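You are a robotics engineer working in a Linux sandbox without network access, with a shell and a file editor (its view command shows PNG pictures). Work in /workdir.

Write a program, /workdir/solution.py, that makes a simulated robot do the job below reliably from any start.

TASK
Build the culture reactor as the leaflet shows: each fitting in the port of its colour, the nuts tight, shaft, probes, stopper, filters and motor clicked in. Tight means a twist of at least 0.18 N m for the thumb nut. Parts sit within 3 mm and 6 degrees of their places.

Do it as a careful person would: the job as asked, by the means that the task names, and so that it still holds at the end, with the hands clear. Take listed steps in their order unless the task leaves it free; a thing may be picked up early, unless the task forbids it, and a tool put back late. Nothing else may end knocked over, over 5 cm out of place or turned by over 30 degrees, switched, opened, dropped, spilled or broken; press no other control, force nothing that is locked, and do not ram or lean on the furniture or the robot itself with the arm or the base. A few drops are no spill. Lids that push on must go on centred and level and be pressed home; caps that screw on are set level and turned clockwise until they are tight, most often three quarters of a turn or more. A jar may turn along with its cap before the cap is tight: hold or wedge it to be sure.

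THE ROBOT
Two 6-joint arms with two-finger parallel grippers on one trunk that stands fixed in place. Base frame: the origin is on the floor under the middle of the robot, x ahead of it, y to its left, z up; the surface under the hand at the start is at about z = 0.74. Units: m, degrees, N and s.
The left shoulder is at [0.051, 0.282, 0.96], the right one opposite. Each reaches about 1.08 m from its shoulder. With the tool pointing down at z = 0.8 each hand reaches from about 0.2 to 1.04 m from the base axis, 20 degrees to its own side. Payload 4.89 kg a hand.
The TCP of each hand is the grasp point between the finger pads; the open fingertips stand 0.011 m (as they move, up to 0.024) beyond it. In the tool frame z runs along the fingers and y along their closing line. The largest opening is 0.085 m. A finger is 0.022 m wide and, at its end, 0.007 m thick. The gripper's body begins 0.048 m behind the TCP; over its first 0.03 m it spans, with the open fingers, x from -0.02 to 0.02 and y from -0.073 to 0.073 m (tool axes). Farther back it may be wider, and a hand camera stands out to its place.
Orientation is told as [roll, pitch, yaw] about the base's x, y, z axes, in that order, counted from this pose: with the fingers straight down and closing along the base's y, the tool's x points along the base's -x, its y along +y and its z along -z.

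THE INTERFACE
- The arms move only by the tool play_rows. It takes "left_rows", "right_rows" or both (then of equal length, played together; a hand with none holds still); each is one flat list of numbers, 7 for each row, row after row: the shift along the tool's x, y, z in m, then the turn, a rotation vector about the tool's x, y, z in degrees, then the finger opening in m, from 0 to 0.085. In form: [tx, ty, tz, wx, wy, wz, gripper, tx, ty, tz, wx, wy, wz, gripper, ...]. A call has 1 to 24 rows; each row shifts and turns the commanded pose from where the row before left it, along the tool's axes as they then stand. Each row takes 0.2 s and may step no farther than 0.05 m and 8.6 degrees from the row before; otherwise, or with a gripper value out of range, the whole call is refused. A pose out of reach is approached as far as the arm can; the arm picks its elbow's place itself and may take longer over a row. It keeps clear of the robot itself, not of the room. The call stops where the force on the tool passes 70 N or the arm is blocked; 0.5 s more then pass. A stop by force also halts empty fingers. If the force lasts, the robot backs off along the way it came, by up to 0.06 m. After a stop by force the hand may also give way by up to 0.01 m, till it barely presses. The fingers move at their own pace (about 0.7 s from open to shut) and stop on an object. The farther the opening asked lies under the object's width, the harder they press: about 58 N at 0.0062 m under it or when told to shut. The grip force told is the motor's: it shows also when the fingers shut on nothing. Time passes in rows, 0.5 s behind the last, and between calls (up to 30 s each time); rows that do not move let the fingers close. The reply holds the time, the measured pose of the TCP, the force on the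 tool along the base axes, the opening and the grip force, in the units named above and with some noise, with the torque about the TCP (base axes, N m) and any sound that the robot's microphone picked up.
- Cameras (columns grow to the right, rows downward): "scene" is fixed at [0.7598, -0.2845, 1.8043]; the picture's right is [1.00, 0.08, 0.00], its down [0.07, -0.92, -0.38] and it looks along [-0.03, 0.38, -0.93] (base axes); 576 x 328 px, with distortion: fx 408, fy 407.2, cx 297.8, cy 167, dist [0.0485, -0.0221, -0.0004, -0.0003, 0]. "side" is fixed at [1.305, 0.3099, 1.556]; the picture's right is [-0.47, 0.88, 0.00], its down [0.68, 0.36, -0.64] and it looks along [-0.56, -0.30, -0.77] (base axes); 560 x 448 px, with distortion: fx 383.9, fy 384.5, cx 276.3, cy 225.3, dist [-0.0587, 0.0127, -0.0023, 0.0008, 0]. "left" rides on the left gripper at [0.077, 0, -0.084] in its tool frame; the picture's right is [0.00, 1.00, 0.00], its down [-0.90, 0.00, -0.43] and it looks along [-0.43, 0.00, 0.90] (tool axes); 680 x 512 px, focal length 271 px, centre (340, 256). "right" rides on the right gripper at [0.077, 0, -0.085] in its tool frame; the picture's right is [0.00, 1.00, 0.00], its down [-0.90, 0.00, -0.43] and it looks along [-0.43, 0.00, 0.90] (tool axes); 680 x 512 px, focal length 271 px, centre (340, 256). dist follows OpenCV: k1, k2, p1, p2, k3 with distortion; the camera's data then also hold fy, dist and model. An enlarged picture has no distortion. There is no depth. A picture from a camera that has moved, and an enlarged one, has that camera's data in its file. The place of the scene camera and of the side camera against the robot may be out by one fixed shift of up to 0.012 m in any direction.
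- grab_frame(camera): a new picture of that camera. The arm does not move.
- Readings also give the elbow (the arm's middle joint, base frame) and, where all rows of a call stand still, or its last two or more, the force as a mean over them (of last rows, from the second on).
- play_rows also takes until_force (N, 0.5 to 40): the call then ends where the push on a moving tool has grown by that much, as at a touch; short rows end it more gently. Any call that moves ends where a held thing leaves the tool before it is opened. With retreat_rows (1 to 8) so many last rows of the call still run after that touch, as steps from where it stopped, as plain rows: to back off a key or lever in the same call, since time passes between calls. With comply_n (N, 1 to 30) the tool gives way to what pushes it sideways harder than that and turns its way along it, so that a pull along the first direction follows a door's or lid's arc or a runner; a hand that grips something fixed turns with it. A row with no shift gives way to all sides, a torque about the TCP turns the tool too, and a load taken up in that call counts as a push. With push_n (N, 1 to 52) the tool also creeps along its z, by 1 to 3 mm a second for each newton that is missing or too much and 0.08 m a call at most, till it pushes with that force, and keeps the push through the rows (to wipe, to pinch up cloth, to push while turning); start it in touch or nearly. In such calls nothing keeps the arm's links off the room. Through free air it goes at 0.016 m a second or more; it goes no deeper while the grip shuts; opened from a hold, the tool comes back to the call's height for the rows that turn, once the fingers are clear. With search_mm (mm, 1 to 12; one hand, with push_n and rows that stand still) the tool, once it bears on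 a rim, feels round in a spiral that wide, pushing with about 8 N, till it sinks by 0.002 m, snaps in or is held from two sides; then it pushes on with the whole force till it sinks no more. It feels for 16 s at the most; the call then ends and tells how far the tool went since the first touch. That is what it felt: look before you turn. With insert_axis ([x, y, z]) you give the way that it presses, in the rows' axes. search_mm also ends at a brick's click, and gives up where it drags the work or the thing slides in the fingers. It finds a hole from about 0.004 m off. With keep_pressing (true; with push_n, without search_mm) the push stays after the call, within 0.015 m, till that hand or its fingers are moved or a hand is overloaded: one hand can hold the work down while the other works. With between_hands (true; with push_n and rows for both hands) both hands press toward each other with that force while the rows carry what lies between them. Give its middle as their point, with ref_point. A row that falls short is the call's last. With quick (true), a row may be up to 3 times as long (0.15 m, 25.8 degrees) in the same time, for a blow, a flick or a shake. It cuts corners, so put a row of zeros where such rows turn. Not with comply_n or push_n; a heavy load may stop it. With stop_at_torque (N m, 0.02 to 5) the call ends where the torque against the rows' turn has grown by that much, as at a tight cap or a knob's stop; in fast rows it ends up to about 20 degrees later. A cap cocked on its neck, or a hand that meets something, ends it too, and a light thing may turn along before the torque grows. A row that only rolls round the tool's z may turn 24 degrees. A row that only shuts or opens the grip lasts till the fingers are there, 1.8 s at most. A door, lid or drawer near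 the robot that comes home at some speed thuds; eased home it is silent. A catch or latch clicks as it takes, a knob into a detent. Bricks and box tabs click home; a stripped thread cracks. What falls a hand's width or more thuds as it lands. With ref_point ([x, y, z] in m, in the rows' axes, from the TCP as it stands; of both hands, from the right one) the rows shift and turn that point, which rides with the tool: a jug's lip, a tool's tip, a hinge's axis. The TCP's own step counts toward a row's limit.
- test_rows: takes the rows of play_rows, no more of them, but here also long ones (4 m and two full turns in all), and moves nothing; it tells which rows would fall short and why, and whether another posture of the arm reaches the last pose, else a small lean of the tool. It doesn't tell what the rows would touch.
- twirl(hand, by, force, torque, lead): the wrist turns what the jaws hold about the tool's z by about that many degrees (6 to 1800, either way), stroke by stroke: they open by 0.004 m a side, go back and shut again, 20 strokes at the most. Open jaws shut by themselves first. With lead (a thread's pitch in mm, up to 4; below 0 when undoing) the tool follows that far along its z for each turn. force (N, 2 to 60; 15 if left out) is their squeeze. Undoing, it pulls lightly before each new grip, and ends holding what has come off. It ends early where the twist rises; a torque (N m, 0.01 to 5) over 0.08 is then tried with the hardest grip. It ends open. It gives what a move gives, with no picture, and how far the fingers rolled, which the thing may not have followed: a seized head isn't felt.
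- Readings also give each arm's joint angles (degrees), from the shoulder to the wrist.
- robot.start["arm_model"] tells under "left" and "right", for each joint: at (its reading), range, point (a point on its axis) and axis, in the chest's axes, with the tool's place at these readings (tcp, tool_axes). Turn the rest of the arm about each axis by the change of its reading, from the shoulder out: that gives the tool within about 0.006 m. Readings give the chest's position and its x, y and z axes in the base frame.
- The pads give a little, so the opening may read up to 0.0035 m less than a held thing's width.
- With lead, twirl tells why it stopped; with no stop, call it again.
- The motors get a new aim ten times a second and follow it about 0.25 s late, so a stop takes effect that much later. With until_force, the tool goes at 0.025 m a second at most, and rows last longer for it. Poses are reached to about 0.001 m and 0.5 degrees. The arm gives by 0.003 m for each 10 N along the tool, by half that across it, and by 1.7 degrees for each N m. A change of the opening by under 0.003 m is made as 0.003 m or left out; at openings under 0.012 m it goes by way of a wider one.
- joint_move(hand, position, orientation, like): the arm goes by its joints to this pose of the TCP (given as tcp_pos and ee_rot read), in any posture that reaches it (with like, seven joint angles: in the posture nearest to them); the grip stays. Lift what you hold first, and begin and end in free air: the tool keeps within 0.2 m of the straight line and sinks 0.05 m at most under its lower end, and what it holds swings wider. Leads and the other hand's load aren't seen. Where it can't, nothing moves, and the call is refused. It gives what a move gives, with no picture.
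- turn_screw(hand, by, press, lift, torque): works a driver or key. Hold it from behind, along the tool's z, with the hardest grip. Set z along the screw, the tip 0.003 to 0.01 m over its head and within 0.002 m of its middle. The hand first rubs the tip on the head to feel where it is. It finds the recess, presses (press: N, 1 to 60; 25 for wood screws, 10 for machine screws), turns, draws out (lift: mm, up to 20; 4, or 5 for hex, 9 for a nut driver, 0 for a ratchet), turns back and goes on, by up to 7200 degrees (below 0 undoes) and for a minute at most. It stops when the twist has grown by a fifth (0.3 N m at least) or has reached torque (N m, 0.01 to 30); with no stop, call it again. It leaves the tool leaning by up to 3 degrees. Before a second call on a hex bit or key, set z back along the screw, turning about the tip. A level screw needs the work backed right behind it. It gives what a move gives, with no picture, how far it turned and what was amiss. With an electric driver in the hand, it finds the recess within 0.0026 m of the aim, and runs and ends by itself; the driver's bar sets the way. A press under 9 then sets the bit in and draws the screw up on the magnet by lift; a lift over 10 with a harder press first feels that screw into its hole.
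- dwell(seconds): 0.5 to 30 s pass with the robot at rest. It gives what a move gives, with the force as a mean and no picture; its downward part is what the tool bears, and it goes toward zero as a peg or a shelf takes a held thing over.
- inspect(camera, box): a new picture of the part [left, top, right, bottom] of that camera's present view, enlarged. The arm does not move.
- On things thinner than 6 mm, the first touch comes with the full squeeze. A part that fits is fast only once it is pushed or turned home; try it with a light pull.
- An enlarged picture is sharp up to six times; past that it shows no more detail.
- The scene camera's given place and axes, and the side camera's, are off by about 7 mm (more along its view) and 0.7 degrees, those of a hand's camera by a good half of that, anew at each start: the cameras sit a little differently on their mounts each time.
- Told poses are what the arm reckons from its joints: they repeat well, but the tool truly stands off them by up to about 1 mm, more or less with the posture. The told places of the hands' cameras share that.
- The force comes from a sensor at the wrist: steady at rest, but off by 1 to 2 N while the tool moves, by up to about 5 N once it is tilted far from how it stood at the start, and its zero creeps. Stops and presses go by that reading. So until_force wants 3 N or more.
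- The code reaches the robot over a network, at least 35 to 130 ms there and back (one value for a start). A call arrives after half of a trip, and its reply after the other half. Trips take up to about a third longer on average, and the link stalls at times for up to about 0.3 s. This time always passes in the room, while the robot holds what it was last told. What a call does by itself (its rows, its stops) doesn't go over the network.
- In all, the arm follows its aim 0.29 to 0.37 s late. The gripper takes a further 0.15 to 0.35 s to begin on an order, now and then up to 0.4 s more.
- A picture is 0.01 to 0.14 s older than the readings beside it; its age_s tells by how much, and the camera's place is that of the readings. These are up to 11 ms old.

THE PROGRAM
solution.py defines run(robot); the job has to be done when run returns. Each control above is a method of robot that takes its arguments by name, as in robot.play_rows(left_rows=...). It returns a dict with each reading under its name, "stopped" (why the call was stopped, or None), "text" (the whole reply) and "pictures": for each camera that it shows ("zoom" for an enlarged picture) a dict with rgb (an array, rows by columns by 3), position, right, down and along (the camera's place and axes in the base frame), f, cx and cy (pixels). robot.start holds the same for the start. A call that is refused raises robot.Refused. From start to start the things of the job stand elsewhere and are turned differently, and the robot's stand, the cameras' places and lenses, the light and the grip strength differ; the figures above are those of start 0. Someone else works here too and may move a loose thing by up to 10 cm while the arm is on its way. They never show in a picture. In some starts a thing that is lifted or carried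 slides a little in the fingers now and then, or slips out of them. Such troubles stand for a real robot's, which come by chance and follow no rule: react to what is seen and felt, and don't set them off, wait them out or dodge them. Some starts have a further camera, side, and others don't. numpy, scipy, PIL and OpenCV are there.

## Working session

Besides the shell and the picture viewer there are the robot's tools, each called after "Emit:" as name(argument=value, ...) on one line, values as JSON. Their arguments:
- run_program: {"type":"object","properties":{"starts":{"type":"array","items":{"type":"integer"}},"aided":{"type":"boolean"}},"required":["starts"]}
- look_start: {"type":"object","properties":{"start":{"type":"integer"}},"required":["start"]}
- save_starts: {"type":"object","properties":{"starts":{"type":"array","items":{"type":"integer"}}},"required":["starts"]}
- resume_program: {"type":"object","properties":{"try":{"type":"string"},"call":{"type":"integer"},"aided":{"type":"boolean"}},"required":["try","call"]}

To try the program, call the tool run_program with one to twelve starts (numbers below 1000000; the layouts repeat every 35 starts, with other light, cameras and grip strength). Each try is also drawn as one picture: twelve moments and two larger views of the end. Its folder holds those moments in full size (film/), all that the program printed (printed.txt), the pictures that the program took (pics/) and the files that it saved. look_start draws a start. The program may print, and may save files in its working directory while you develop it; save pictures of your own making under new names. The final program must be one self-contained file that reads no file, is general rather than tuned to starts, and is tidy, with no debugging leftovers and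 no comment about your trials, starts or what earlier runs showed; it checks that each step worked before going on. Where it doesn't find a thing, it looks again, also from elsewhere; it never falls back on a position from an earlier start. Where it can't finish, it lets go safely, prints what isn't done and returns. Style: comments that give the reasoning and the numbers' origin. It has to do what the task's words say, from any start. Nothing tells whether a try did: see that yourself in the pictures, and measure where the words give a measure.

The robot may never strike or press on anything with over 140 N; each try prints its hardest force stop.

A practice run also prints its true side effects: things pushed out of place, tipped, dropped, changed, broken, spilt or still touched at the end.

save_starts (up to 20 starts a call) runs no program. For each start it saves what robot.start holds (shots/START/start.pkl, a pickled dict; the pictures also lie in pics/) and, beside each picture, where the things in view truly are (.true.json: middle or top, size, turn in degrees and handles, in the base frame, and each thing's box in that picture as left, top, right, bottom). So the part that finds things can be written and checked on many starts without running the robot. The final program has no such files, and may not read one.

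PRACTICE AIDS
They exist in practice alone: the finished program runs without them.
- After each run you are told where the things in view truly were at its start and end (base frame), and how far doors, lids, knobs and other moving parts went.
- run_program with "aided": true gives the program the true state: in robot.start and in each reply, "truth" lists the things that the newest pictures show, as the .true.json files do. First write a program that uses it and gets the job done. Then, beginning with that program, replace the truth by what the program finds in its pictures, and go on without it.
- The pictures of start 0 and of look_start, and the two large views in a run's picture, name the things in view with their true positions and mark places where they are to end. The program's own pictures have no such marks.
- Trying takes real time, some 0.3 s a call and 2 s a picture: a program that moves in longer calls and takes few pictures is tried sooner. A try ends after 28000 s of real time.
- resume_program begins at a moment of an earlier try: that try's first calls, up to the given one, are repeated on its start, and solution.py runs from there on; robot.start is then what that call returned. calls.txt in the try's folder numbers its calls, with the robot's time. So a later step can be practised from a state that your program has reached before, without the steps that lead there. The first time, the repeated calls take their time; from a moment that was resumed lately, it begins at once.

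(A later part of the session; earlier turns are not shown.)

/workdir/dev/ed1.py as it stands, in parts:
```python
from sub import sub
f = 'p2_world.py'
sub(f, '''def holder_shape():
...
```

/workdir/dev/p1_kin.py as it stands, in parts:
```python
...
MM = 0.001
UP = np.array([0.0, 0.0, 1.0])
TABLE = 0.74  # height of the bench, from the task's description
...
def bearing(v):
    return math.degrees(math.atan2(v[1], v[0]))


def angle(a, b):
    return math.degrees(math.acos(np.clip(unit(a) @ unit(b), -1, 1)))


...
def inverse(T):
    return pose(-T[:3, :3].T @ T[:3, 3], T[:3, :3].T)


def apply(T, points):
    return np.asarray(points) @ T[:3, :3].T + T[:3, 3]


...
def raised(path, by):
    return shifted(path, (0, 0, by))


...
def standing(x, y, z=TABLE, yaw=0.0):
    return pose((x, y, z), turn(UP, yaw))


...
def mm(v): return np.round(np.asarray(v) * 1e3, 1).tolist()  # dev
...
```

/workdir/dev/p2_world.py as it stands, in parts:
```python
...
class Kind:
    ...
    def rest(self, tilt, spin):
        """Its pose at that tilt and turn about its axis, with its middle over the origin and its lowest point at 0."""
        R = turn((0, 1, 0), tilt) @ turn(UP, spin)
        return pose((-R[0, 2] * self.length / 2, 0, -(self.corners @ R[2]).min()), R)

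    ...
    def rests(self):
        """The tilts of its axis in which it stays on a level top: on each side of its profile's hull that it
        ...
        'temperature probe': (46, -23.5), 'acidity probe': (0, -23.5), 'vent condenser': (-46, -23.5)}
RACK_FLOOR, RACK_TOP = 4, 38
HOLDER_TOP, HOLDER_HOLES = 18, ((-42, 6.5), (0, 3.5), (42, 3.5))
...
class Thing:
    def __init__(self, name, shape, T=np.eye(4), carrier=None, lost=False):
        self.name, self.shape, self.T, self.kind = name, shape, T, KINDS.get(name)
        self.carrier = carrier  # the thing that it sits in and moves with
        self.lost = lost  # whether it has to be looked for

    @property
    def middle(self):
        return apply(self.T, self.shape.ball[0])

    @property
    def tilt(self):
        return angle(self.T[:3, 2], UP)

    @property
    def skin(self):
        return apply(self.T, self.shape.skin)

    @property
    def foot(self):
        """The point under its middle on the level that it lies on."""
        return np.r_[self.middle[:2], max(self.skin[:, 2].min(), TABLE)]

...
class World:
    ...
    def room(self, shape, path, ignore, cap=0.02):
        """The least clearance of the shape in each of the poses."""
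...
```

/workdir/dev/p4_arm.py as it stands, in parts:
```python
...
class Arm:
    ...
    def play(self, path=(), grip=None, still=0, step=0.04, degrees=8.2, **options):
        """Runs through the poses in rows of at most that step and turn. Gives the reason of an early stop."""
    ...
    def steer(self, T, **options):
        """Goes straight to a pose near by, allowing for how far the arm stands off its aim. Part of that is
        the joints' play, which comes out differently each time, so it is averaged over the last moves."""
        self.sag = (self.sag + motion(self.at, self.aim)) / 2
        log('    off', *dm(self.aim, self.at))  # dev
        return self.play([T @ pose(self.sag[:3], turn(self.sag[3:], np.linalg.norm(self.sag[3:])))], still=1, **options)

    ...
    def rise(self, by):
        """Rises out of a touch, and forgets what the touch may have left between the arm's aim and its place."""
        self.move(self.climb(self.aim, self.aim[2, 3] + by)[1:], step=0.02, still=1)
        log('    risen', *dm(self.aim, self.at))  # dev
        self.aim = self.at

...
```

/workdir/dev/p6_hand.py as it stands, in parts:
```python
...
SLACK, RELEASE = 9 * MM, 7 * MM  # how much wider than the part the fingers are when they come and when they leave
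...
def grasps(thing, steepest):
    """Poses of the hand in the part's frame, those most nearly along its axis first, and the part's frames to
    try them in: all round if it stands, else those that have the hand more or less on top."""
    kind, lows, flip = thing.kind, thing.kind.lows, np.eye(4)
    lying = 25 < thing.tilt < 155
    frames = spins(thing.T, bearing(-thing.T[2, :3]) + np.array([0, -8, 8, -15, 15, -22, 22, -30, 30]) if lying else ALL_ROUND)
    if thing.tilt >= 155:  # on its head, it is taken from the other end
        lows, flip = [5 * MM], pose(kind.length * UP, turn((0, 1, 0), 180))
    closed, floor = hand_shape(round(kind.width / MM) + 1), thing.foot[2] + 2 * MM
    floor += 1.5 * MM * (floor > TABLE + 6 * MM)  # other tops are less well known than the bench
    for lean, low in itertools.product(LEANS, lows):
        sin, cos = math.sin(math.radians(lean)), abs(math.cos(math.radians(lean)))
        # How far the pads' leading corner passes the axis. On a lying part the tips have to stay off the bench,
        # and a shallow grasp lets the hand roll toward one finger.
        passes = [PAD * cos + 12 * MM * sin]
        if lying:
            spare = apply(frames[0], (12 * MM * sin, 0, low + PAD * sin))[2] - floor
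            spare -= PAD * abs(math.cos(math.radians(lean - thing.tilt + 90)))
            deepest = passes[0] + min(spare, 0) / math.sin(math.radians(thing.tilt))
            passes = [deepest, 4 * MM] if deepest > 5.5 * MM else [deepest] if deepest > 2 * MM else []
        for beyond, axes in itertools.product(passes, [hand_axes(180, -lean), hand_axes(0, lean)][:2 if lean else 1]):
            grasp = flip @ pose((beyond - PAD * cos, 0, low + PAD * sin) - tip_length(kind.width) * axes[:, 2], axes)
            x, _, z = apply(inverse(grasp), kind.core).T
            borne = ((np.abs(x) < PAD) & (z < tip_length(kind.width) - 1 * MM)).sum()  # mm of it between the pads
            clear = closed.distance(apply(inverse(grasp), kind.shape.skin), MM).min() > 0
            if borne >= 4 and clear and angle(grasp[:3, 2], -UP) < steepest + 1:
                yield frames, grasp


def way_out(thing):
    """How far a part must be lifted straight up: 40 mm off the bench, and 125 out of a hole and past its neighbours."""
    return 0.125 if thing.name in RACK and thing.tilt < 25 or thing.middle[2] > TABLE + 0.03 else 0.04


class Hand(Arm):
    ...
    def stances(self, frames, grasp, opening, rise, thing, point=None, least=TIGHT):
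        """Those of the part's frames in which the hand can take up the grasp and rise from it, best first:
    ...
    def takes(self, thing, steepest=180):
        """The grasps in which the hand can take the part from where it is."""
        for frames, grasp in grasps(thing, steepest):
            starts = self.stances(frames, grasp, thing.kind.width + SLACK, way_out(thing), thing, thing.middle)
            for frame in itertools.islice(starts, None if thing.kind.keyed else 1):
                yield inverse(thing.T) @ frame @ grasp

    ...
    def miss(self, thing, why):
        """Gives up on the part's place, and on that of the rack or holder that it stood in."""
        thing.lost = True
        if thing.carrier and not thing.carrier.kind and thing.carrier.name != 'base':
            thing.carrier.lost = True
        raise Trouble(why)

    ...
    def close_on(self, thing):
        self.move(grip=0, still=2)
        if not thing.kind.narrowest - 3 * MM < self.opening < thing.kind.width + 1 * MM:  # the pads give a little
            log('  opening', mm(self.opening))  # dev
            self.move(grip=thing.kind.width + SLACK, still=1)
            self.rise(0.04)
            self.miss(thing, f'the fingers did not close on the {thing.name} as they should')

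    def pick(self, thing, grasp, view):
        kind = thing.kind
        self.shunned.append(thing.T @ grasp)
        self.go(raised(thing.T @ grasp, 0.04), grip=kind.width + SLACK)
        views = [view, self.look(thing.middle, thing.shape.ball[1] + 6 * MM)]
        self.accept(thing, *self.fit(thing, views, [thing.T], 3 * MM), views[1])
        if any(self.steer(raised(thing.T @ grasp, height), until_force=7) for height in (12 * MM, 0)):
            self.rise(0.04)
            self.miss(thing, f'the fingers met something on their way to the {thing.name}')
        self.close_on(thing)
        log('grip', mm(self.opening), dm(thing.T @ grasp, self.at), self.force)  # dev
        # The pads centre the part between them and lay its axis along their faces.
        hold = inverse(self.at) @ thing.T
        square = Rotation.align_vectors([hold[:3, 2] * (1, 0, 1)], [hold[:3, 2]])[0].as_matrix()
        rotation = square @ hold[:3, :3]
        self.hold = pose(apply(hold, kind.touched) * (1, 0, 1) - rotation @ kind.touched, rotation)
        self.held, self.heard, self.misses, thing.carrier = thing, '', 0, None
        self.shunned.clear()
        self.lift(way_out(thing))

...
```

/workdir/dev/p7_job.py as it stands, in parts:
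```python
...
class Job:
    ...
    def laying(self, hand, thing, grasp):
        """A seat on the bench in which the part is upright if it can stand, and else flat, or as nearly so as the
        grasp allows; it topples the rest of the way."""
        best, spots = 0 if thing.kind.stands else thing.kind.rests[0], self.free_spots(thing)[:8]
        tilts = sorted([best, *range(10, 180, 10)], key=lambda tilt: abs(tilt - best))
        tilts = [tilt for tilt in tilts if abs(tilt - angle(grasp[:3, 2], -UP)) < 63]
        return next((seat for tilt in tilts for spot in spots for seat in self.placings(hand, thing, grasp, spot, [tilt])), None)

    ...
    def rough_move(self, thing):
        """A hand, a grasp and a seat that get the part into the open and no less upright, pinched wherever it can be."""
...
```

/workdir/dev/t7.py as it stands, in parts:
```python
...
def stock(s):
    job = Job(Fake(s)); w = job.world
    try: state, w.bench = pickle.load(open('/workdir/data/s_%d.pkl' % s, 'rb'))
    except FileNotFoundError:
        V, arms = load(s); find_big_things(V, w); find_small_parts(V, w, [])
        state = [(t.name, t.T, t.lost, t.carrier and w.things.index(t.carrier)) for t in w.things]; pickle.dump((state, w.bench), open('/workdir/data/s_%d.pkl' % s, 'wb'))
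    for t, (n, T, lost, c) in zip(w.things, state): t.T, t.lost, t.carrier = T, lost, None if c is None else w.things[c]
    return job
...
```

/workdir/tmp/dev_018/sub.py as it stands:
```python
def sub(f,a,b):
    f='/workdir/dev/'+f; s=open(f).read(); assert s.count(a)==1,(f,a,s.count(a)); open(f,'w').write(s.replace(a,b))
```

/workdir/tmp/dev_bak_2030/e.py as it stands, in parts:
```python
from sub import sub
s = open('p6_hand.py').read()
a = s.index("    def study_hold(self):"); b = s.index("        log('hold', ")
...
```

```bash
cd /workdir/dev; cat p4_arm.py; cat t32.py; cat devrun.py
```

```text
from p3_vision import *


# ---------------------------------------------------------------- one arm

class Trouble(Exception):
    """A step went wrong; it can be tried again after a new look."""


OPEN = 0.085
CAMERA = pose((0.077, 0, -0.084), np.array([[0, -0.903, -0.43], [1, 0, 0], [0, -0.43, 0.903]]))  # in the tool
PICTURE, FOCAL = np.array([680, 512]), 271
CRUISE = 1.12  # TCP height that passes over everything; the leaflet, the tallest thing, ends at 1.0
TIGHT, ROOMY = 3 * MM, 15 * MM  # room to keep when going straight up or down, and when travelling


def viewpoint(point, yaw, lean, off, distance):
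    """The hand's pose from which the camera sees the point at that distance, `off` degrees from the tool's z
    toward the fingers."""
    axes = hand_axes(yaw, lean)
    ray = axes @ turn((0, 1, 0), -off) @ UP
    return pose(point - distance * ray - axes @ CAMERA[:3, 3], axes)


class Arm:
    def __init__(self, robot, side, world):
        self.robot, self.side, self.world = robot, side, world
        self.sign = 1 if side == 'left' else -1
        self.linkage = Linkage((0.06, 0.42 * self.sign, 0.96))  # the first joint, from robot.start["arm_model"]
        self.home = pose((0.32, 0.55 * self.sign, 1.15), hand_axes(0))  # out of the other arm's way
        self.camera_fix, self.calibrated = np.eye(4), False  # how the camera sits off its told place
        self.held, self.hold = None, None  # the part in the fingers and its pose in the tool's frame
        self.heard, self.sag = '', np.zeros(6)
        self.read(robot.start)
        self.aim, self.grip = self.at, min(self.opening, OPEN)  # what the arm was last told

    def read(self, reply):
        axes = Rotation.from_euler('xyz', reply[self.side + '_ee_rot'], degrees=True).as_matrix() @ FINGERS_DOWN
        self.at = pose(reply[self.side + '_tcp_pos'], axes)
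        self.force, self.torque = (np.array(reply[f'{self.side}_wrist_{what}']) for what in ('force', 'torque'))
        self.opening = reply[self.side + '_opening']
        self.heard += ' '.join(text for text in reply.get('text', '').split('\n') if 'heard' in text)
        if self.held:
            self.held.T = self.at @ self.hold
        return reply

    # ---- moving

    def play(self, path=(), grip=None, still=0, step=0.04, degrees=8.2, **options):
        """Runs through the poses in rows of at most that step and turn. Gives the reason of an early stop."""
        self.grip = self.grip if grip is None else float(np.clip(grip, 0, OPEN))
        fine = [T for A, B in zip([self.aim, *path], path) for T in line(A, B, step / 4, degrees / 4)]
        rows, stopped = [], None
        for T, following in itertools.zip_longest(fine, fine[1:]):
            farther = np.full(6, np.inf) if following is None else motion(self.aim, following)
            if np.linalg.norm(farther[:3]) > step or np.linalg.norm(farther[3:]) > degrees:
                rows.append([*motion(self.aim, T), self.grip])
                self.aim = T
        rows += [[0] * 6 + [self.grip]] * still
        for k in range(0, len(rows), 24):
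            flat = [round(float(value), 7) for row in rows[k:k + 24] for value in row]
            stopped = self.read(self.robot.play_rows(**{self.side + '_rows': flat}, **options))['stopped']
            if stopped:
                break
        if stopped: log('    stop', mm(self.at[:3, 3]), 'aim', dm(self.at, self.aim)[0], self.force, self.torque, stopped[:90])  # dev
        if stopped or 'push_n' in options:
            self.aim = self.at
        if self.held and (self.opening < self.held.kind.narrowest - 4 * MM or 'left the tool' in (stopped or '')):
            thing, self.held = self.held, None
            thing.T, thing.kind, thing.lost = standing(*thing.middle[:2]), KINDS[thing.name], True
            raise Trouble(f'the {thing.name} slipped out of the fingers')
        return stopped

    def move(self, path=(), **options):
        stopped = self.play(path, **options)
        if stopped:
            raise Trouble(stopped)

    def steer(self, T, **options):
        """Goes straight to a pose near by, allowing for how far the arm stands off its aim. Part of that is
        the joints' play, which comes out differently each time, so it is averaged over the last moves."""
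        self.sag = (self.sag + motion(self.at, self.aim)) / 2
        log('    off', *dm(self.aim, self.at))  # dev
        return self.play([T @ pose(self.sag[:3], turn(self.sag[3:], np.linalg.norm(self.sag[3:])))], still=1, **options)

    def room(self, path, opening, ignore=()):
        """For each pose, how far the hand, its load and the wrist stay from everything else."""
        ignore = [*ignore, self.held]
        elbow, fore, first, second = self.linkage.chain(self.linkage.joints(path)[0])[0]
        # Forearm and wrist are tubes 80 mm across, whose caps stand out a little beyond the joints.
        tubes = [(fore, elbow, (0.1, 0.2, 0.3, 0.45, 0.6)), (fore, first, (-0.15, 0.25, 0.65)),
                 (first, second, (-0.15, 0.3, 0.7, 1.15)), (second, path[:, :3, 3], (-0.08,))]
        balls = np.stack([a + k * (b - a) for a, b, shares in tubes for k in shares], 1)
        room = self.world.clearance(balls, ignore, 0.07).min(1) - 0.05
        return np.minimum(room, self.world.room(hand_shape(round(opening / MM)), path, ignore))

    def laden_room(self, path, opening):
        if not self.held:
            return self.room(path, opening)
        return np.minimum(self.room(path, self.opening), self.world.room(self.held.shape, path @ self.hold, [self.held]))

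    def climb(self, T, z):
        """The poses from T up to that height, drawing back toward the shoulder only as far as the reach demands."""
        back = unit((self.linkage.foot - T[:3, 3]) * (1, 1, 0))
        path = np.tile(T, (max(math.ceil((z - T[2, 3]) / 0.01), 0) + 1, 1, 1))
        path[:, 2, 3] += 0.01 * np.arange(len(path))
        for k in range(1, len(path)):
            reached = self.linkage.joints(path[k:])[1]
            if reached.all():
                break
            if not reached[0]:
                steps = np.tile(path[k], (14, 1, 1))
                steps[:, :3, 3] += np.outer(np.arange(1, 15) * 2 * MM, back)
                reached = self.linkage.joints(steps)[1]
                if not reached.any():
                    return path[:k]
                path[k:, :2, 3] = steps[reached.argmax(), :2, 3]
        return path

    def open_above(self, T, opening, ignore=(), least=TIGHT):
        """Whether the hand can come down to the pose from above."""
        path = self.climb(T, CRUISE)
        return all(self.room(part, opening, ignore).min() > least for part in (path[1:6], path[6:14], path[14::2]) if len(part))

    def go(self, T, grip=None):
        """Goes up, across and down to the pose, as low as leaves room. Empty fingers change their opening
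        on the way across."""
        grip = self.grip if grip is None or self.held else grip
        top = max(self.aim[2, 3], T[2, 3])
        for z in (0, *np.arange(top, max(top, CRUISE) + 0.15, 0.04)):
            up, down = self.climb(self.aim, z), self.climb(T, z)
            across = self.linkage.sweep(up[-1], down[-1])
            openings = np.linspace(grip, self.grip, 1 + math.ceil(abs(grip - self.grip) / 0.025))
            if any(self.laden_room(across[::-2], opening).min() < ROOMY for opening in openings):
                continue
            rooms = self.laden_room(up[::2], self.grip), self.laden_room(down[::2], grip)
            if all(room.min() > min(TIGHT / 2, room[0] - 1 * MM) for room in rooms):
                self.move(up[1:], step=0.03)
                self.move(across, grip=grip, step=0.025 if self.held else 0.04)  # what slips is not flung far
                self.move(down[-2::-1], step=0.03)
                self.sag = np.zeros(6)
                return
        raise Trouble('there is no clear way for the hand')

    def rise(self, by):
        """Rises out of a touch, and forgets what the touch may have left between the arm's aim and its place."""
        self.move(self.climb(self.aim, self.aim[2, 3] + by)[1:], step=0.02, still=1)
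        log('    risen', *dm(self.aim, self.at))  # dev
        self.aim = self.at

    def park(self):
        if np.abs(self.aim - self.home).max() > 0.01:
            self.go(self.home)

    # ---- looking

    def picture(self, box):
        reply = self.robot.inspect(camera=self.side, box=[int(round(edge)) for edge in box])
        return View(reply['pictures']['zoom'], self)

    def look(self, point, radius):
        """An enlarged picture that holds a ball of that radius round the point. It is taken once the arm is at
        rest, since a picture is older than the readings that tell the camera's place."""
        self.move(still=1)
        seen = apply(inverse(self.at @ CAMERA @ self.camera_fix), point)
        slant = np.linalg.norm(seen) / seen[2]  # things look stretched toward the picture's border
        half = PICTURE / 2 * np.clip(radius * FOCAL * slant / seen[2] / (PICTURE[1] / 2), 1 / 6, 1)
        middle = np.clip(seen[:2] / seen[2] * FOCAL + PICTURE / 2, half, PICTURE - half)
        return self.picture([*(middle - half), *(middle + half)])

    def sees(self, path, point, ignore):
        """From which of the poses the camera has a free line to the point."""
        eyes = (path @ CAMERA)[:, :3, 3]
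        sight = point + unit(eyes - point)[:, None] * np.arange(0.012, 0.15, 0.006)[:, None]
        return self.world.clearance(sight, [*ignore, self.held], 0.01).min(1) > 3 * MM

    def peer(self, thing, point, radius, distance, yaw=None, slant=10):
        """Goes to where the camera sees the point from about that distance, yaw and slant, and takes a picture."""
        yaw = bearing(-self.aim[:3, 0]) if yaw is None else yaw
        choices = np.array(list(itertools.product(range(0, 360, 15), (-20, 0, 20, 35), (0, 10, 25), (1, 1.4, 2))))
        poses = np.array([viewpoint(point, y, lean, off, distance * far) for y, lean, off, far in choices])
        y, lean, off, far = choices.T
        cost = np.abs(wrap(y - yaw)) / 6 + np.abs(lean) + np.abs(lean + off - slant) + 50 * far
        cost += 100 * ~self.sees(poses, point, [thing])
        order = [k for k in np.argsort(cost) if self.linkage.joints(poses[k])[1][0]]
        for k in order[:200]:
            if self.laden_room(poses[k:k + 1], OPEN)[0] > ROOMY and self.open_above(poses[k], OPEN):
                self.go(poses[k], grip=OPEN)  # open fingers hide the least
                return self.look(point, radius)
        raise Trouble(f'the camera cannot be brought to the {thing.name}')
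"""offline recovery plans: layout, then cases name:where"""
from t7 import *
import p7_job, random
def settle(s, thing, seen, score, view):
    k = KINDS[thing.name]
    if thing.carrier or thing.foot[2] > TABLE + .004 or getattr(thing, 'keep', None) is thing.T: return
    rests = [0, 108, 180] if thing.name == 'plastic impeller' else k.rests
    t = min(rests, key=lambda r: abs(r - thing.tilt) - 10 * (r == 0))
    if abs(t - thing.tilt) > 3: print('    settles %.0f -> %.0f' % (thing.tilt, t), file=sys.stderr); thing.T = standing(*thing.middle[:2], yaw=bearing(thing.T[:3, 2])) @ k.rest(t, 0)
def case(s, name, where):
    job = stock(s); st = ALL[:]; n = [x[0] for x in st].index(name); p7_job.STEPS[:] = st[:n]; p1_kin.LOG[:] = []; dry(job); p7_job.STEPS[:] = st
    Hand.accept = settle; Job.find_lost = lambda s: [setattr(t, 'lost', False) for t in s.world.things]
    w = job.world; t = job.choose(name); rack = w.one('rack'); k = t.kind; t.carrier = None
    if where[0] == 'rack': t.T = rack.T @ standing(where[1] * MM, where[2] * MM, .038, where[3]) @ k.rest(k.rests[0], 0)
    elif where[0] == 'lean': t.T = rack.T @ standing(where[1] * MM, where[2] * MM, 0, where[3]) @ k.rest(where[4], 0)
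    elif where[0] == 'base': t.T = job.base.T @ standing(where[1] * MM, where[2] * MM, where[3] * MM, where[4]) @ k.rest(where[5], 0)
    else: t.T = standing(*job.free_spots(t)[0], yaw=where[2]) @ k.rest(where[1], 0)
    t.keep = t.T; out = []; t0 = time.process_time()
    p1_kin.LOG[:] = [lambda *a: out.append('%s@%.0f' % (' '.join(map(str, a[:3] + a[4:] if a[0] == 'relocate' else a[:3])), time.process_time() - t0)) if a[0].strip() in ('relocate', 'TROUBLE', 'pick', 'shoved', 'sidestep', 'put down') else None]
    try:
        with contextlib.redirect_stdout(io.StringIO()): job.step(*st[n])
    except Trouble as e: out.append('FAIL')
    print(s, name, where, 'room %.1f' % (1e3 * w.room(t.shape, raised(t.keep[None], 2 * MM), [t])[0]), '::', ' | '.join(out), flush=True)
ALL = p7_job.STEPS[:]; p7_job.ATTEMPTS = 1
if __name__ == '__main__':
    for a in sys.argv[1:]: case(*eval(a))
"""dev wrapper: log to file, overlays, checkpoints"""
import faulthandler, os, pickle, sys, time, traceback, glob, resource
import p1_kin
from p7_job import *
from dv import overlay, pack
cv2.setNumThreads(1); np.set_printoptions(precision=2, suppress=True)
class Counted:
    truth = []; p = 0
    def dropped(s, f, k):
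        """dev only: lets a carried part fall, to test the recovery"""
        h = next(h for h in s.job.hands if h.side + '_rows' in k); key = h.side + '_rows'
        if not h.held: s.left = None; return
        if s.left is None: s.left = s.rng.uniform(.08, .4) if s.rng.random() < s.p and h.held not in s.fell else 9
        if 'until_force' in k or 'push_n' in k: return
        rows = np.reshape(k[key], (-1, 7)).copy()
        for i, r in enumerate(rows):
            s.left -= np.linalg.norm(r[:3])
            if s.left < 0:
                rows = rows[:i + 3]; rows[i:, 6] = min(h.held.kind.width + .012, .085); s.fell.append(h.held); s.left = None
                f(**{key: rows.ravel().tolist()}); s.n += 1; r = dict(f(**{key: [0, 0, 0, 0, 0, 0, 0] * 3})); r['stopped'] = 'INDUCED: the held thing left the tool'
                return r
    def __init__(s, robot, n=0): s.r, s.n, s.start, s.Refused, s.t = robot, n, robot.start, robot.Refused, robot.start.get('t', 0)
    def __getattr__(s, name):
        f = getattr(s.r, name)
        def call(**k):
            s.n += 1; r = s.dropped(f, k) if name == 'play_rows' and s.p else None; r = r or f(**k); s.t = r.get('t', s.t); s.truth = r.get('truth') or s.truth
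            h = [l for l in r.get('text', '').split('\n') if 'heard' in l]
            if h: p1_kin.log('    ', *h)
            return r
        return call
def fresh(job):
    for h in job.hands: h.shunned = []; h.pressed = []; h.misses = 0
    for t in job.world.things:
        if t.name in KINDS: t.kind = KINDS[t.name]; t.shape = t.kind.shape
        if t.name == 'base': t.shape = base_shape()
        if t.name == 'rack': t.shape = rack_shape()
    job.__dict__.setdefault('done', {})
def nut_test(job, R):
    h = job.builder
    for nut in job.world.named('thumb nut'):
        grasp = pose((0, 0, 7 * MM + tip_length(nut.kind.width)), FINGERS_DOWN)
        frames = spins(nut.T, ALL_ROUND); frames = frames[np.abs(h.linkage.joints(frames @ grasp)[0][:, 5]) < 2.3]
        T = h.stance(frames, grasp, .034, .03, nut) @ grasp
        h.go(raised(T, .025), grip=.034); h.steer(raised(T, .012)); h.steer(T); h.move(grip=0, still=3); out = []; A = h.at
        for k in range(14):
            h.play([h.aim @ pose(rotation=turn(UP, 1))], still=2); out.append('%.1f:%.2f' % (motion(A, h.at)[5], -h.torque[2]))
            if -h.torque[2] > .3: break
        p1_kin.log('NUT', *out); h.move(grip=.034, still=2); h.rise(.04)
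def main(robot, limit=4000, resume=None, last=99, after=None, hooks={}, drops=0, seed=0, lost=None):
    faulthandler.dump_traceback_later(limit, exit=True)
    tag = os.path.basename(os.getcwd()); d = '/workdir/log/%s' % tag; os.makedirs(d, exist_ok=True); f = open(d + '/log.txt', 'w'); R = Counted(robot); count = [0]
    def write(*a):
        out = []
        for x in a:
            if isinstance(x, tuple) and len(x) == 2 and isinstance(x[1], View):
                count[0] += 1; out.append('#%d' % count[0])
                c = [t for t in R.truth if t['name'].endswith(x[0].name)]
                if c and x is a[-1]:
                    part = job.world.one(x[0].name); mid = apply(x[0].T, part.shape.ball[0])
                    t = min(c, key=lambda t: np.linalg.norm(t['centre'] - mid)); out.append('true-seen %s tilt %s' % (mm(t['centre'] - mid), t['tilt']))
                im = overlay(x[1], [x[0]], [t for t in job.world.things if t.name != x[0].name]); cv2.imwrite('%s/%03d.jpg' % (d, count[0]), im, [1, 85])
                pickle.dump((a[0], x[0].name, x[0].T, pack(x[1]), state(), R.truth), open('%s/v%03d.pkl' % (d, count[0]), 'wb'))
            elif isinstance(x, list) and x and isinstance(x[0], View):
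                pickle.dump(([pack(v) for v in x], state()), open('%s/sv%d.pkl' % (d, job.surveys), 'wb'))
            else: out.append(str(x))
        print('%d/%.0fs' % (R.n, R.t), *out, file=f, flush=True)
    def state(): return [(t.name, t.T, t.lost, t.carrier and job.world.things.index(t.carrier)) for t in job.world.things]
    def attach(r):
        job.robot = r
        for h in job.hands: h.robot = r
    p1_kin.LOG[:] = [write]; first = 0
    if resume:
        job, first, R.n = pickle.load(open('/workdir/log/%s.pkl' % resume, 'rb')); fresh(job); attach(R)
    if resume and lost:
        for h in job.hands: h.read(robot.start); h.aim, h.grip = h.at, min(h.opening, OPEN)
        for t in job.world.named(lost):
            if t not in job.fitted: t.lost, t.carrier, t.T = True, None, np.eye(4)
    if not resume: job = Job(R)
    import random; R.job, R.p, R.rng, R.fell, R.left = job, drops, random.Random(tag + str(seed)), [], None
    try:
        for k, stage in list(enumerate(job.stages()))[first:last + 1]:
            write('== stage', k, getattr(stage, 'args', [''])[0], 'cpu %.0f' % time.process_time())
            try: stage()
            except Trouble as e:
                write('FAILED', e)
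                if not drops or k < 6: raise
                for h in job.hands:
                    if h.held: job.put_down(h)
                for t in job.world.things:
                    if t.lost: t.lost, t.carrier, t.T = False, job.world.things[0], np.eye(4); job.fitted.append(t)
            if k in hooks: hooks[k](job, R)
            attach(None); pickle.dump((job, k + 1, R.n), open('%s/%d.pkl' % (d, k + 1), 'wb')); attach(R)
        if after: after(job, R)
        if last == 99: job.stand_back(); write('DONE')
    except Exception: write(traceback.format_exc()[-900:])
    write('end cpu %.0f mem %d' % (time.process_time(), resource.getrusage(0).ru_maxrss / 1024))
```

```bash
cd /workdir/dev; cat > e1.py <<'EOF'
from sub import sub
sub('p2_world.py', "RACK_FLOOR, RACK_TOP = 4, 38", "RACK_FLOOR, RACK_TOP = 4, 39")
sub('p6_hand.py', """    floor += 1.5 * MM * (floor > TABLE + 6 * MM)  # other tops are less well known than the bench
""", "")
sub('p6_hand.py', """            passes = [deepest, 4 * MM] if deepest > 5.5 * MM else [deepest] if deepest > 2 * MM else []
""", """            passes = [deepest] * bool(deepest > 2 * MM) + [4 * MM] * bool(deepest > 5.5 * MM)
            passes += [7 * MM] * bool(deepest < 5.5 * MM and floor > TABLE + 6 * MM)  # where it juts out over an edge
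""")
sub('p6_hand.py', """        for frames, grasp in grasps(thing, steepest):
            starts = self.stances(frames, grasp, thing.kind.width + SLACK, way_out(thing), thing, thing.middle)
""", """        least = TIGHT / 2 if thing.perched else TIGHT  # the tips have to come close to what it lies on
        for frames, grasp in grasps(thing, steepest):
            starts = self.stances(frames, grasp, thing.kind.width + SLACK, way_out(thing), thing, thing.middle, least)
""")
sub('p6_hand.py', "bool(deepest < 5.5 * MM and floor > TABLE + 6 * MM)", "bool(deepest < 5.5 * MM and thing.perched)")
sub('p2_world.py', """    @property
    def shelf(self):""", """    @property
    def perched(self):
        \"\"\"Whether it lies on top of something.\"\"\"
        return self.tilt > 25 and self.foot[2] > TABLE + 4 * MM

    @property
    def shelf(self):""")
sub('p6_hand.py', """        if any(self.steer(raised(thing.T @ grasp, height), until_force=7) for height in (12 * MM, 0)):
            self.rise(0.04)
            self.miss(thing, f'the fingers met something on their way to the {thing.name}')
        self.close_on(thing)
""", """        if any(self.steer(raised(thing.T @ grasp, height), until_force=7) for height in (12 * MM, 0)):
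            if not thing.perched or (self.at - thing.T @ grasp)[2, 3] > 2 * MM:  # else it was only what the part lies on
                self.rise(0.04)
                self.miss(thing, f'the fingers met something on their way to the {thing.name}')
            self.play([raised(self.at, 0.5 * MM)])
        self.close_on(thing)
""")
EOF
./py e1.py; ./py t32.py "13,'stirrer shaft',('rack',-52,10,0)" "13,'stirrer shaft',('rack',0,0,0)" "23,'stirrer shaft',('rack',-20,0,5)" "5,'stirrer shaft',('rack',25,10,90)"  2>&1 | cut -c1-700
```

```text
13 stirrer shaft ('rack', -52, 10, 0) room 0.9 :: relocate stirrer shaft right lean 105 tilt 90 to 90@26 | relocate stirrer shaft left lean 90 tilt 90 to 90@27 | pick stirrer shaft lean 60@27
    settles 80 -> 87
    settles 80 -> 88
    settles 80 -> 87
13 stirrer shaft ('rack', 0, 0, 0) room 0.9 :: relocate temperature probe right lean 60 tilt 0 to 80@27 | relocate air pipe right lean 60 tilt 0 to 80@50 | relocate acidity probe right lean 60 tilt 0 to 80@70 | shoved stirrer shaft [-0.0, -130.0, 0.0]@86 | pick stirrer shaft lean 38@87
    settles 80 -> 85
    settles 80 -> 87
    settles 80 -> 87
    settles 80 -> 88
23 stirrer shaft ('rack', -20, 0, 5) room 0.9 :: relocate vent condenser right lean 45 tilt 0 to 80@32 | relocate oxygen probe right lean 60 tilt 0 to 80@62 | shoved stirrer shaft [-15.0, -26.0, 0.0]@102 | relocate temperature probe right lean 60 tilt 0 to 80@121 | relocate air pipe right lean 60 tilt 0 to 80@141 | shoved stirrer shaft [77.9, -45.0, 0.0]@159 | pick stirrer shaft lean 38@159
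5 stirrer shaft ('rack', 25, 10, 90) room 0.9 :: relocate plastic impeller left lean 0 tilt 0 to 0@2 | relocate stirrer shaft right lean 60 tilt 90 to 0@6 | pick stirrer shaft lean 0@6
```

```bash
cd /workdir/dev; cat > t33.py <<'EOF'
from t7 import *
job = stock(13); w = job.world; t = w.one('stirrer shaft'); rack = w.one('rack'); k = t.kind; t.carrier = None
t.T = rack.T @ standing(0, 0, .039, 0) @ k.rest(k.rests[0], 0)
w.things.remove(w.one('temperature probe'))
print(k.rests, t.tilt, mm(t.foot), t.perched, mm(rack.T[:3,3]), bearing(rack.T[:,0]))
for kk in [k, *k.pinches]:
    t.kind = kk
    gs = list(grasps(t, 180))
    h = job.hands[1]
    r = [(round(angle(-g[:3,2], UP)), round(1e3*h.room(f @ g, kk.width + SLACK, [t]).max(),1)) for f, g in gs]
    print(mm(kk.lows), mm(apply(inverse(rack.T) @ t.T, kk.touched)), r, [len(list(h.takes(t))) for h in job.hands])
EOF
./py t33.py 2>&1 | cut -c1-420; sed -n 1,40p t7.py
```

```text
[90.0] 89.99999999999999 [722.7, -78.5, 778.9] True [722.7, -78.5, 740.0] -132.74786094281774
[94.0, 102.0] [41.5, 0.0, 43.9] [(0, np.float64(-111.1)), (0, np.float64(-115.1)), (0, np.float64(-111.1)), (0, np.float64(-115.1)), (12, np.float64(-50.4)), (12, np.float64(-50.4)), (12, np.float64(-54.4)), (12, np.float64(-54.4)), (12, np.float64(-50.3)), (12, np.float64(-50.3)), (12, np.float64(-54.3)), (12, np.float64(-54.3)), (22, np.float64(-0.8)), (22, np.float64(1.9)), (22, np.float64(-4.8)), (22, np.float64(
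[51.5] [-1.0, 0.0, 43.9] [(0, np.float64(-111.1)), (0, np.float64(-115.1)), (12, np.float64(-51.1)), (12, np.float64(-51.1)), (12, np.float64(-55.1)), (12, np.float64(-55.1)), (22, np.float64(-4.7)), (22, np.float64(-4.7)), (22, np.float64(-4.8)), (22, np.float64(-4.7)), (30, np.float64(-4.3)), (30, np.float64(-4.3)), (30, np.float64(-4.8)), (30, np.float64(-4.8)), (38, np.float64(-4.5)), (38, np.float64(-4.5)), (38,
[37.5] [-15.0, 0.0, 43.9] [(22, np.float64(-3.7)), (22, np.float64(-3.7)), (22, np.float64(-5.0)), (22, np.float64(-4.3)), (30, np.float64(-4.0)), (30, np.float64(-4.0)), (30, np.float64(-4.0)), (30, np.float64(-4.0)), (38, np.float64(-5.0)), (38, np.float64(-5.0)), (38, np.float64(-5.0)), (38, np.float64(-5.0)), (45, np.float64(-5.2)), (45, np.float64(-5.2)), (45, np.float64(-6.3)), (45, np.float64(-6.3)), (52, np.f
[65.5] [13.0, 0.0, 43.9] [(0, np.float64(-111.1)), (0, np.float64(-115.1)), (12, np.float64(-50.9)), (12, np.float64(-50.9)), (12, np.float64(-54.9)), (12, np.float64(-54.9)), (22, np.float64(-0.8)), (22, np.float64(1.9)), (22, np.float64(-4.8)), (22, np.float64(-2.1)), (30, np.float64(2.0)), (30, np.float64(2.0)), (30, np.float64(-2.0)), (30, np.float64(-2.0)), (38, np.float64(2.0)), (38, np.float64(2.0)), (38, np.f
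[23.5] [-29.0, 0.0, 43.9] [(22, np.float64(-5.3)), (22, np.float64(-5.3)), (22, np.float64(-5.5)), (22, np.float64(-4.5)), (30, np.float64(-6.1)), (30, np.float64(-6.1)), (30, np.float64(-5.7)), (30, np.float64(-5.7)), (38, np.float64(-5.3)), (38, np.float64(-5.3)), (38, np.float64(-5.9)), (38, np.float64(-5.9)), (45, np.float64(-5.6)), (45, np.float64(-5.6)), (45, np.float64(-6.9)), (45, np.float64(-6.9)), (52, np.f
[79.5] [27.0, 0.0, 43.9] [(0, np.float64(-111.1)), (0, np.float64(-115.1)), (12, np.float64(-50.7)), (12, np.float64(-50.7)), (12, np.float64(-54.7)), (12, np.float64(-54.7)), (22, np.float64(-0.8)), (22, np.float64(1.9)), (22, np.float64(-4.8)), (22, np.float64(-2.1)), (30, np.float64(2.0)), (30, np.float64(2.0)), (30, np.float64(-2.0)), (30, np.float64(-2.0)), (38, np.float64(2.0)), (38, np.float64(2.0)), (38, np.f
[9.5] [-43.0, 0.0, 43.9] [(22, np.float64(-6.5)), (22, np.float64(-6.5)), (22, np.float64(-6.5)), (22, np.float64(-6.4)), (30, np.float64(-6.0)), (30, np.float64(-6.0)), (30, np.float64(-6.3)), (30, np.float64(-6.3)), (38, np.float64(-6.2)), (38, np.float64(-6.2)), (38, np.float64(-6.2)), (38, np.float64(-6.2)), (45, np.float64(-6.2)), (45, np.float64(-6.2)), (45, np.float64(-6.2)), (45, np.float64(-6.2)), (52, np.fl
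[93.5] [41.0, 0.0, 43.9] [(0, np.float64(-111.1)), (0, np.float64(-115.1)), (12, np.float64(-50.4)), (12, np.float64(-50.4)), (12, np.float64(-54.4)), (12, np.float64(-54.4)), (22, np.float64(-0.8)), (22, np.float64(1.9)), (22, np.float64(-4.8)), (22, np.float64(-2.1)), (30, np.float64(2.0)), (30, np.float64(2.0)), (30, np.float64(-2.0)), (30, np.float64(-2.0)), (38, np.float64(2.0)), (38, np.float64(2.0)), (38, np.f
[-4.5] [-57.0, 0.0, 43.9] [(22, np.float64(-7.2)), (22, np.float64(-7.3)), (30, np.float64(-7.4)), (30, np.float64(-7.4)), (30, np.float64(-6.4)), (38, np.float64(-6.8)), (38, np.float64(-6.8)), (38, np.float64(-6.9)), (38, np.float64(-6.9)), (45, np.float64(-6.5)), (45, np.float64(-6.5)), (45, np.float64(-7.1)), (45, np.float64(-7.1)), (52, np.float64(-6.0)), (52, np.float64(-6.0)), (52, np.float64(-7.1)), (52, np.f
[107.5] [55.0, 0.0, 43.9] [(0, np.float64(-111.1)), (0, np.float64(-115.1)), (12, np.float64(-50.2)), (12, np.float64(-50.2)), (12, np.float64(-54.2)), (12, np.float64(-54.2)), (22, np.float64(-4.8)), (22, np.float64(-2.1)), (75, np.float64(-1.0)), (75, np.float64(-1.0)), (90, np.float64(2.0)), (90, np.float64(2.0)), (90, np.float64(-2.0)), (90, np.float64(-2.0)), (105, np.float64(-0.3)), (105, np.float64(-0.3)), (10
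"""offline planning check on a saved survey: which parts can go in directly, which need relocation"""
import os; os.environ['OMP_NUM_THREADS'] = os.environ['OPENBLAS_NUM_THREADS'] = '1'
from dv import *
from p7_job import *
import p1_kin, builtins, io, contextlib
from fake import Fake
cv2.setNumThreads(1)
def stock(s):
    job = Job(Fake(s)); w = job.world
    try: state, w.bench = pickle.load(open('/workdir/data/s_%d.pkl' % s, 'rb'))
    except FileNotFoundError:
        V, arms = load(s); find_big_things(V, w); find_small_parts(V, w, [])
        state = [(t.name, t.T, t.lost, t.carrier and w.things.index(t.carrier)) for t in w.things]; pickle.dump((state, w.bench), open('/workdir/data/s_%d.pkl' % s, 'wb'))
    for t, (n, T, lost, c) in zip(w.things, state): t.T, t.lost, t.carrier = T, lost, None if c is None else w.things[c]
    return job
class Blank:
    def __init__(s, arm): s.arm = arm
def dry(job):
    H = Hand
    H.picture = lambda s, box: Blank(s); H.fit = lambda s, t, *a: (t.moved(t.T), 1); H.accept = lambda s, *a: None; H.study_hold = lambda s: None; H.sight = lambda s, seat: None; H.confirm = lambda s, *a: None; H.clicked = lambda s: s.heard == 'x'
    def mb(s, yaws):
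        h, b = s.use(s.builder), s.base; top = b.T[:3, 3] + .11 * UP
        for k, y in enumerate(yaws): h.peer(b, top, .1, (.19, .28)[k % 2], bearing(top - h.linkage.foot) + y, (25, 10)[k % 2])
    Job.measure_base = mb; Job.find_lost = lambda s: None
    pick, press = H.pick, H.press
    def pk(s, t, g, v): s.robot.width = t.kind.width; return pick(s, t, g, v)
    def pr(s, t): press(s, t); s.heard = 'x'
    steer = H.steer
    def sr(s, T, **k): return steer(s, T, **k) or k.get('until_force') == 5
    if not hasattr(H, 'patched'): H.steer = sr; H.tighten = lambda s, n, f=H.tighten: (setattr(s.robot, 'width', .026), f(s, n)); H.pick = pk; H.press = pr; H.patched = 1
    with contextlib.redirect_stdout(io.StringIO()):
        for st in job.stages(): st()
        job.builder.park()
if __name__ == '__main__':
    import p7_job; p7_job.ATTEMPTS = 2
    for s in map(int, sys.argv[1:]):
        job = stock(s); out = [t.name + ' LOST' for t in job.world.things if t.lost]; t0 = time.process_time()
        p1_kin.LOG[:] = [lambda *a: out.append(' '.join(map(str, (a[1][:5], a[2][5:]) if a[0] == 'pick' else ('MOVE', a[1][:5], a[2][0], a[4][5:]) if a[0] == 'relocate' else a))) if a[0] in ('relocate', 'draw', 'TROUBLE') or a[0] == 'pick' and a[2] != 'lean 0' else None]
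        try: dry(job)
        except Trouble as e: out.append('FAIL ' + str(e))
```

```bash
cd /workdir/dev; cat > t33.py <<'EOF'
from t7 import *
job = stock(13); job.builder = job.hands[1]; w = job.world; t = w.one('stirrer shaft'); rack = w.one('rack'); k = t.kind; t.carrier = None
t.T = rack.T @ standing(0, 0, .039, 0) @ k.rest(k.rests[0], 0)
w.things.remove(w.one('temperature probe'))
for kk in [k, *k.pinches]:
    t.kind = kk
    for h in job.hands:
        gs = list(h.takes(t))
        print(mm(kk.lows), h.side, [(round(angle(-g[:3,2], UP)), job.laying(h, t, g) is not None) for g in gs][:12])
t.kind = k
print(job.rough_move(t))
EOF
./py t33.py 2>&1 | cut -c1-320
```

```text
[94.0, 102.0] left [(30, True), (30, True), (30, True), (30, True), (38, True), (38, True), (38, True), (38, True), (45, True), (45, True), (52, True), (52, True)]
[94.0, 102.0] right [(30, True), (30, True), (30, True), (30, True), (38, True), (38, True), (38, True), (38, True), (45, True), (45, True), (52, True), (52, True)]
[51.5] left []
[51.5] right []
[37.5] left []
[37.5] right []
[65.5] left []
[65.5] right []
[23.5] left []
[23.5] right []
[79.5] left [(30, True), (30, True), (38, True), (38, True), (45, True), (45, True), (52, True), (52, True), (60, True), (60, True), (75, True), (75, True)]
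[79.5] right [(30, True), (30, True), (38, True), (38, True), (45, True), (45, True), (52, True), (52, True), (60, True), (60, True), (75, True), (75, True)]
[9.5] left []
[9.5] right []
[93.5] left [(30, True), (30, True), (38, True), (38, True), (45, True), (45, True), (52, True), (52, True), (60, True), (60, True), (75, True), (75, True)]
[93.5] right [(30, True), (30, True), (38, True), (38, True), (45, True), (45, True), (52, True), (52, True), (60, True), (60, True), (75, True), (75, True)]
[-4.5] left []
[-4.5] right []
[107.5] left [(90, True), (90, True)]
[107.5] right [(90, True), (90, True)]
(<p6_hand.Hand object at 0x7f074132aad0>, array([[ 2.22044605e-16, -1.22464680e-16,  1.00000000e+00,
        -2.14957390e-02],
       [ 1.84574351e-16, -1.00000000e+00, -1.22464680e-16,
         2.23801697e-17],
       [ 1.00000000e+00, -1.84574351e-16, -2.22044605e-16,
         1.05000000e-01],
       [ 0.00000000e+00,  0.00000000e+00,  0.00000000e+00,
         1.00000000e+00]]), <p6_hand.Seat object at 0x7f0754b55f60>)
```

```bash
cd /workdir/dev; sed -i 's/where\[2\] \* MM, .038, where/where[2] * MM, RACK_TOP * MM, where/' t32.py; ./py t32.py "13,'stirrer shaft',('rack',0,0,0)" "23,'stirrer shaft',('rack',-20,0,5)" "7,'oxygen probe',('rack',-10,0,5)" "9,'thumb nut',('base',70,70,20,0,90)" "9,'spacer sleeve',('rack',20,0,30)"  2>&1 | cut -c1-700
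```

```text
    settles 80 -> 87
13 stirrer shaft ('rack', 0, 0, 0) room 1.9 :: relocate temperature probe right lean 60 tilt 0 to 80@26 | pick stirrer shaft lean 30@26
    settles 100 -> 90
23 stirrer shaft ('rack', -20, 0, 5) room 1.9 :: relocate stirrer shaft right lean 105 tilt 90 to 100@28 | pick stirrer shaft lean 38@28
7 oxygen probe ('rack', -10, 0, 5) room 1.9 :: pick oxygen probe lean 30@0
9 thumb nut ('base', 70, 70, 20, 0, 90) room 2.0 :: pick thumb nut lean 0@0
    settles 80 -> 88
    settles 80 -> 87
9 spacer sleeve ('rack', 20, 0, 30) room 1.9 :: relocate air pipe right lean 60 tilt 0 to 80@15 | relocate temperature probe right lean 60 tilt 0 to 80@30 | relocate spacer sleeve left lean 60 tilt 90 to 0@34 | pick spacer sleeve lean 0@34
```

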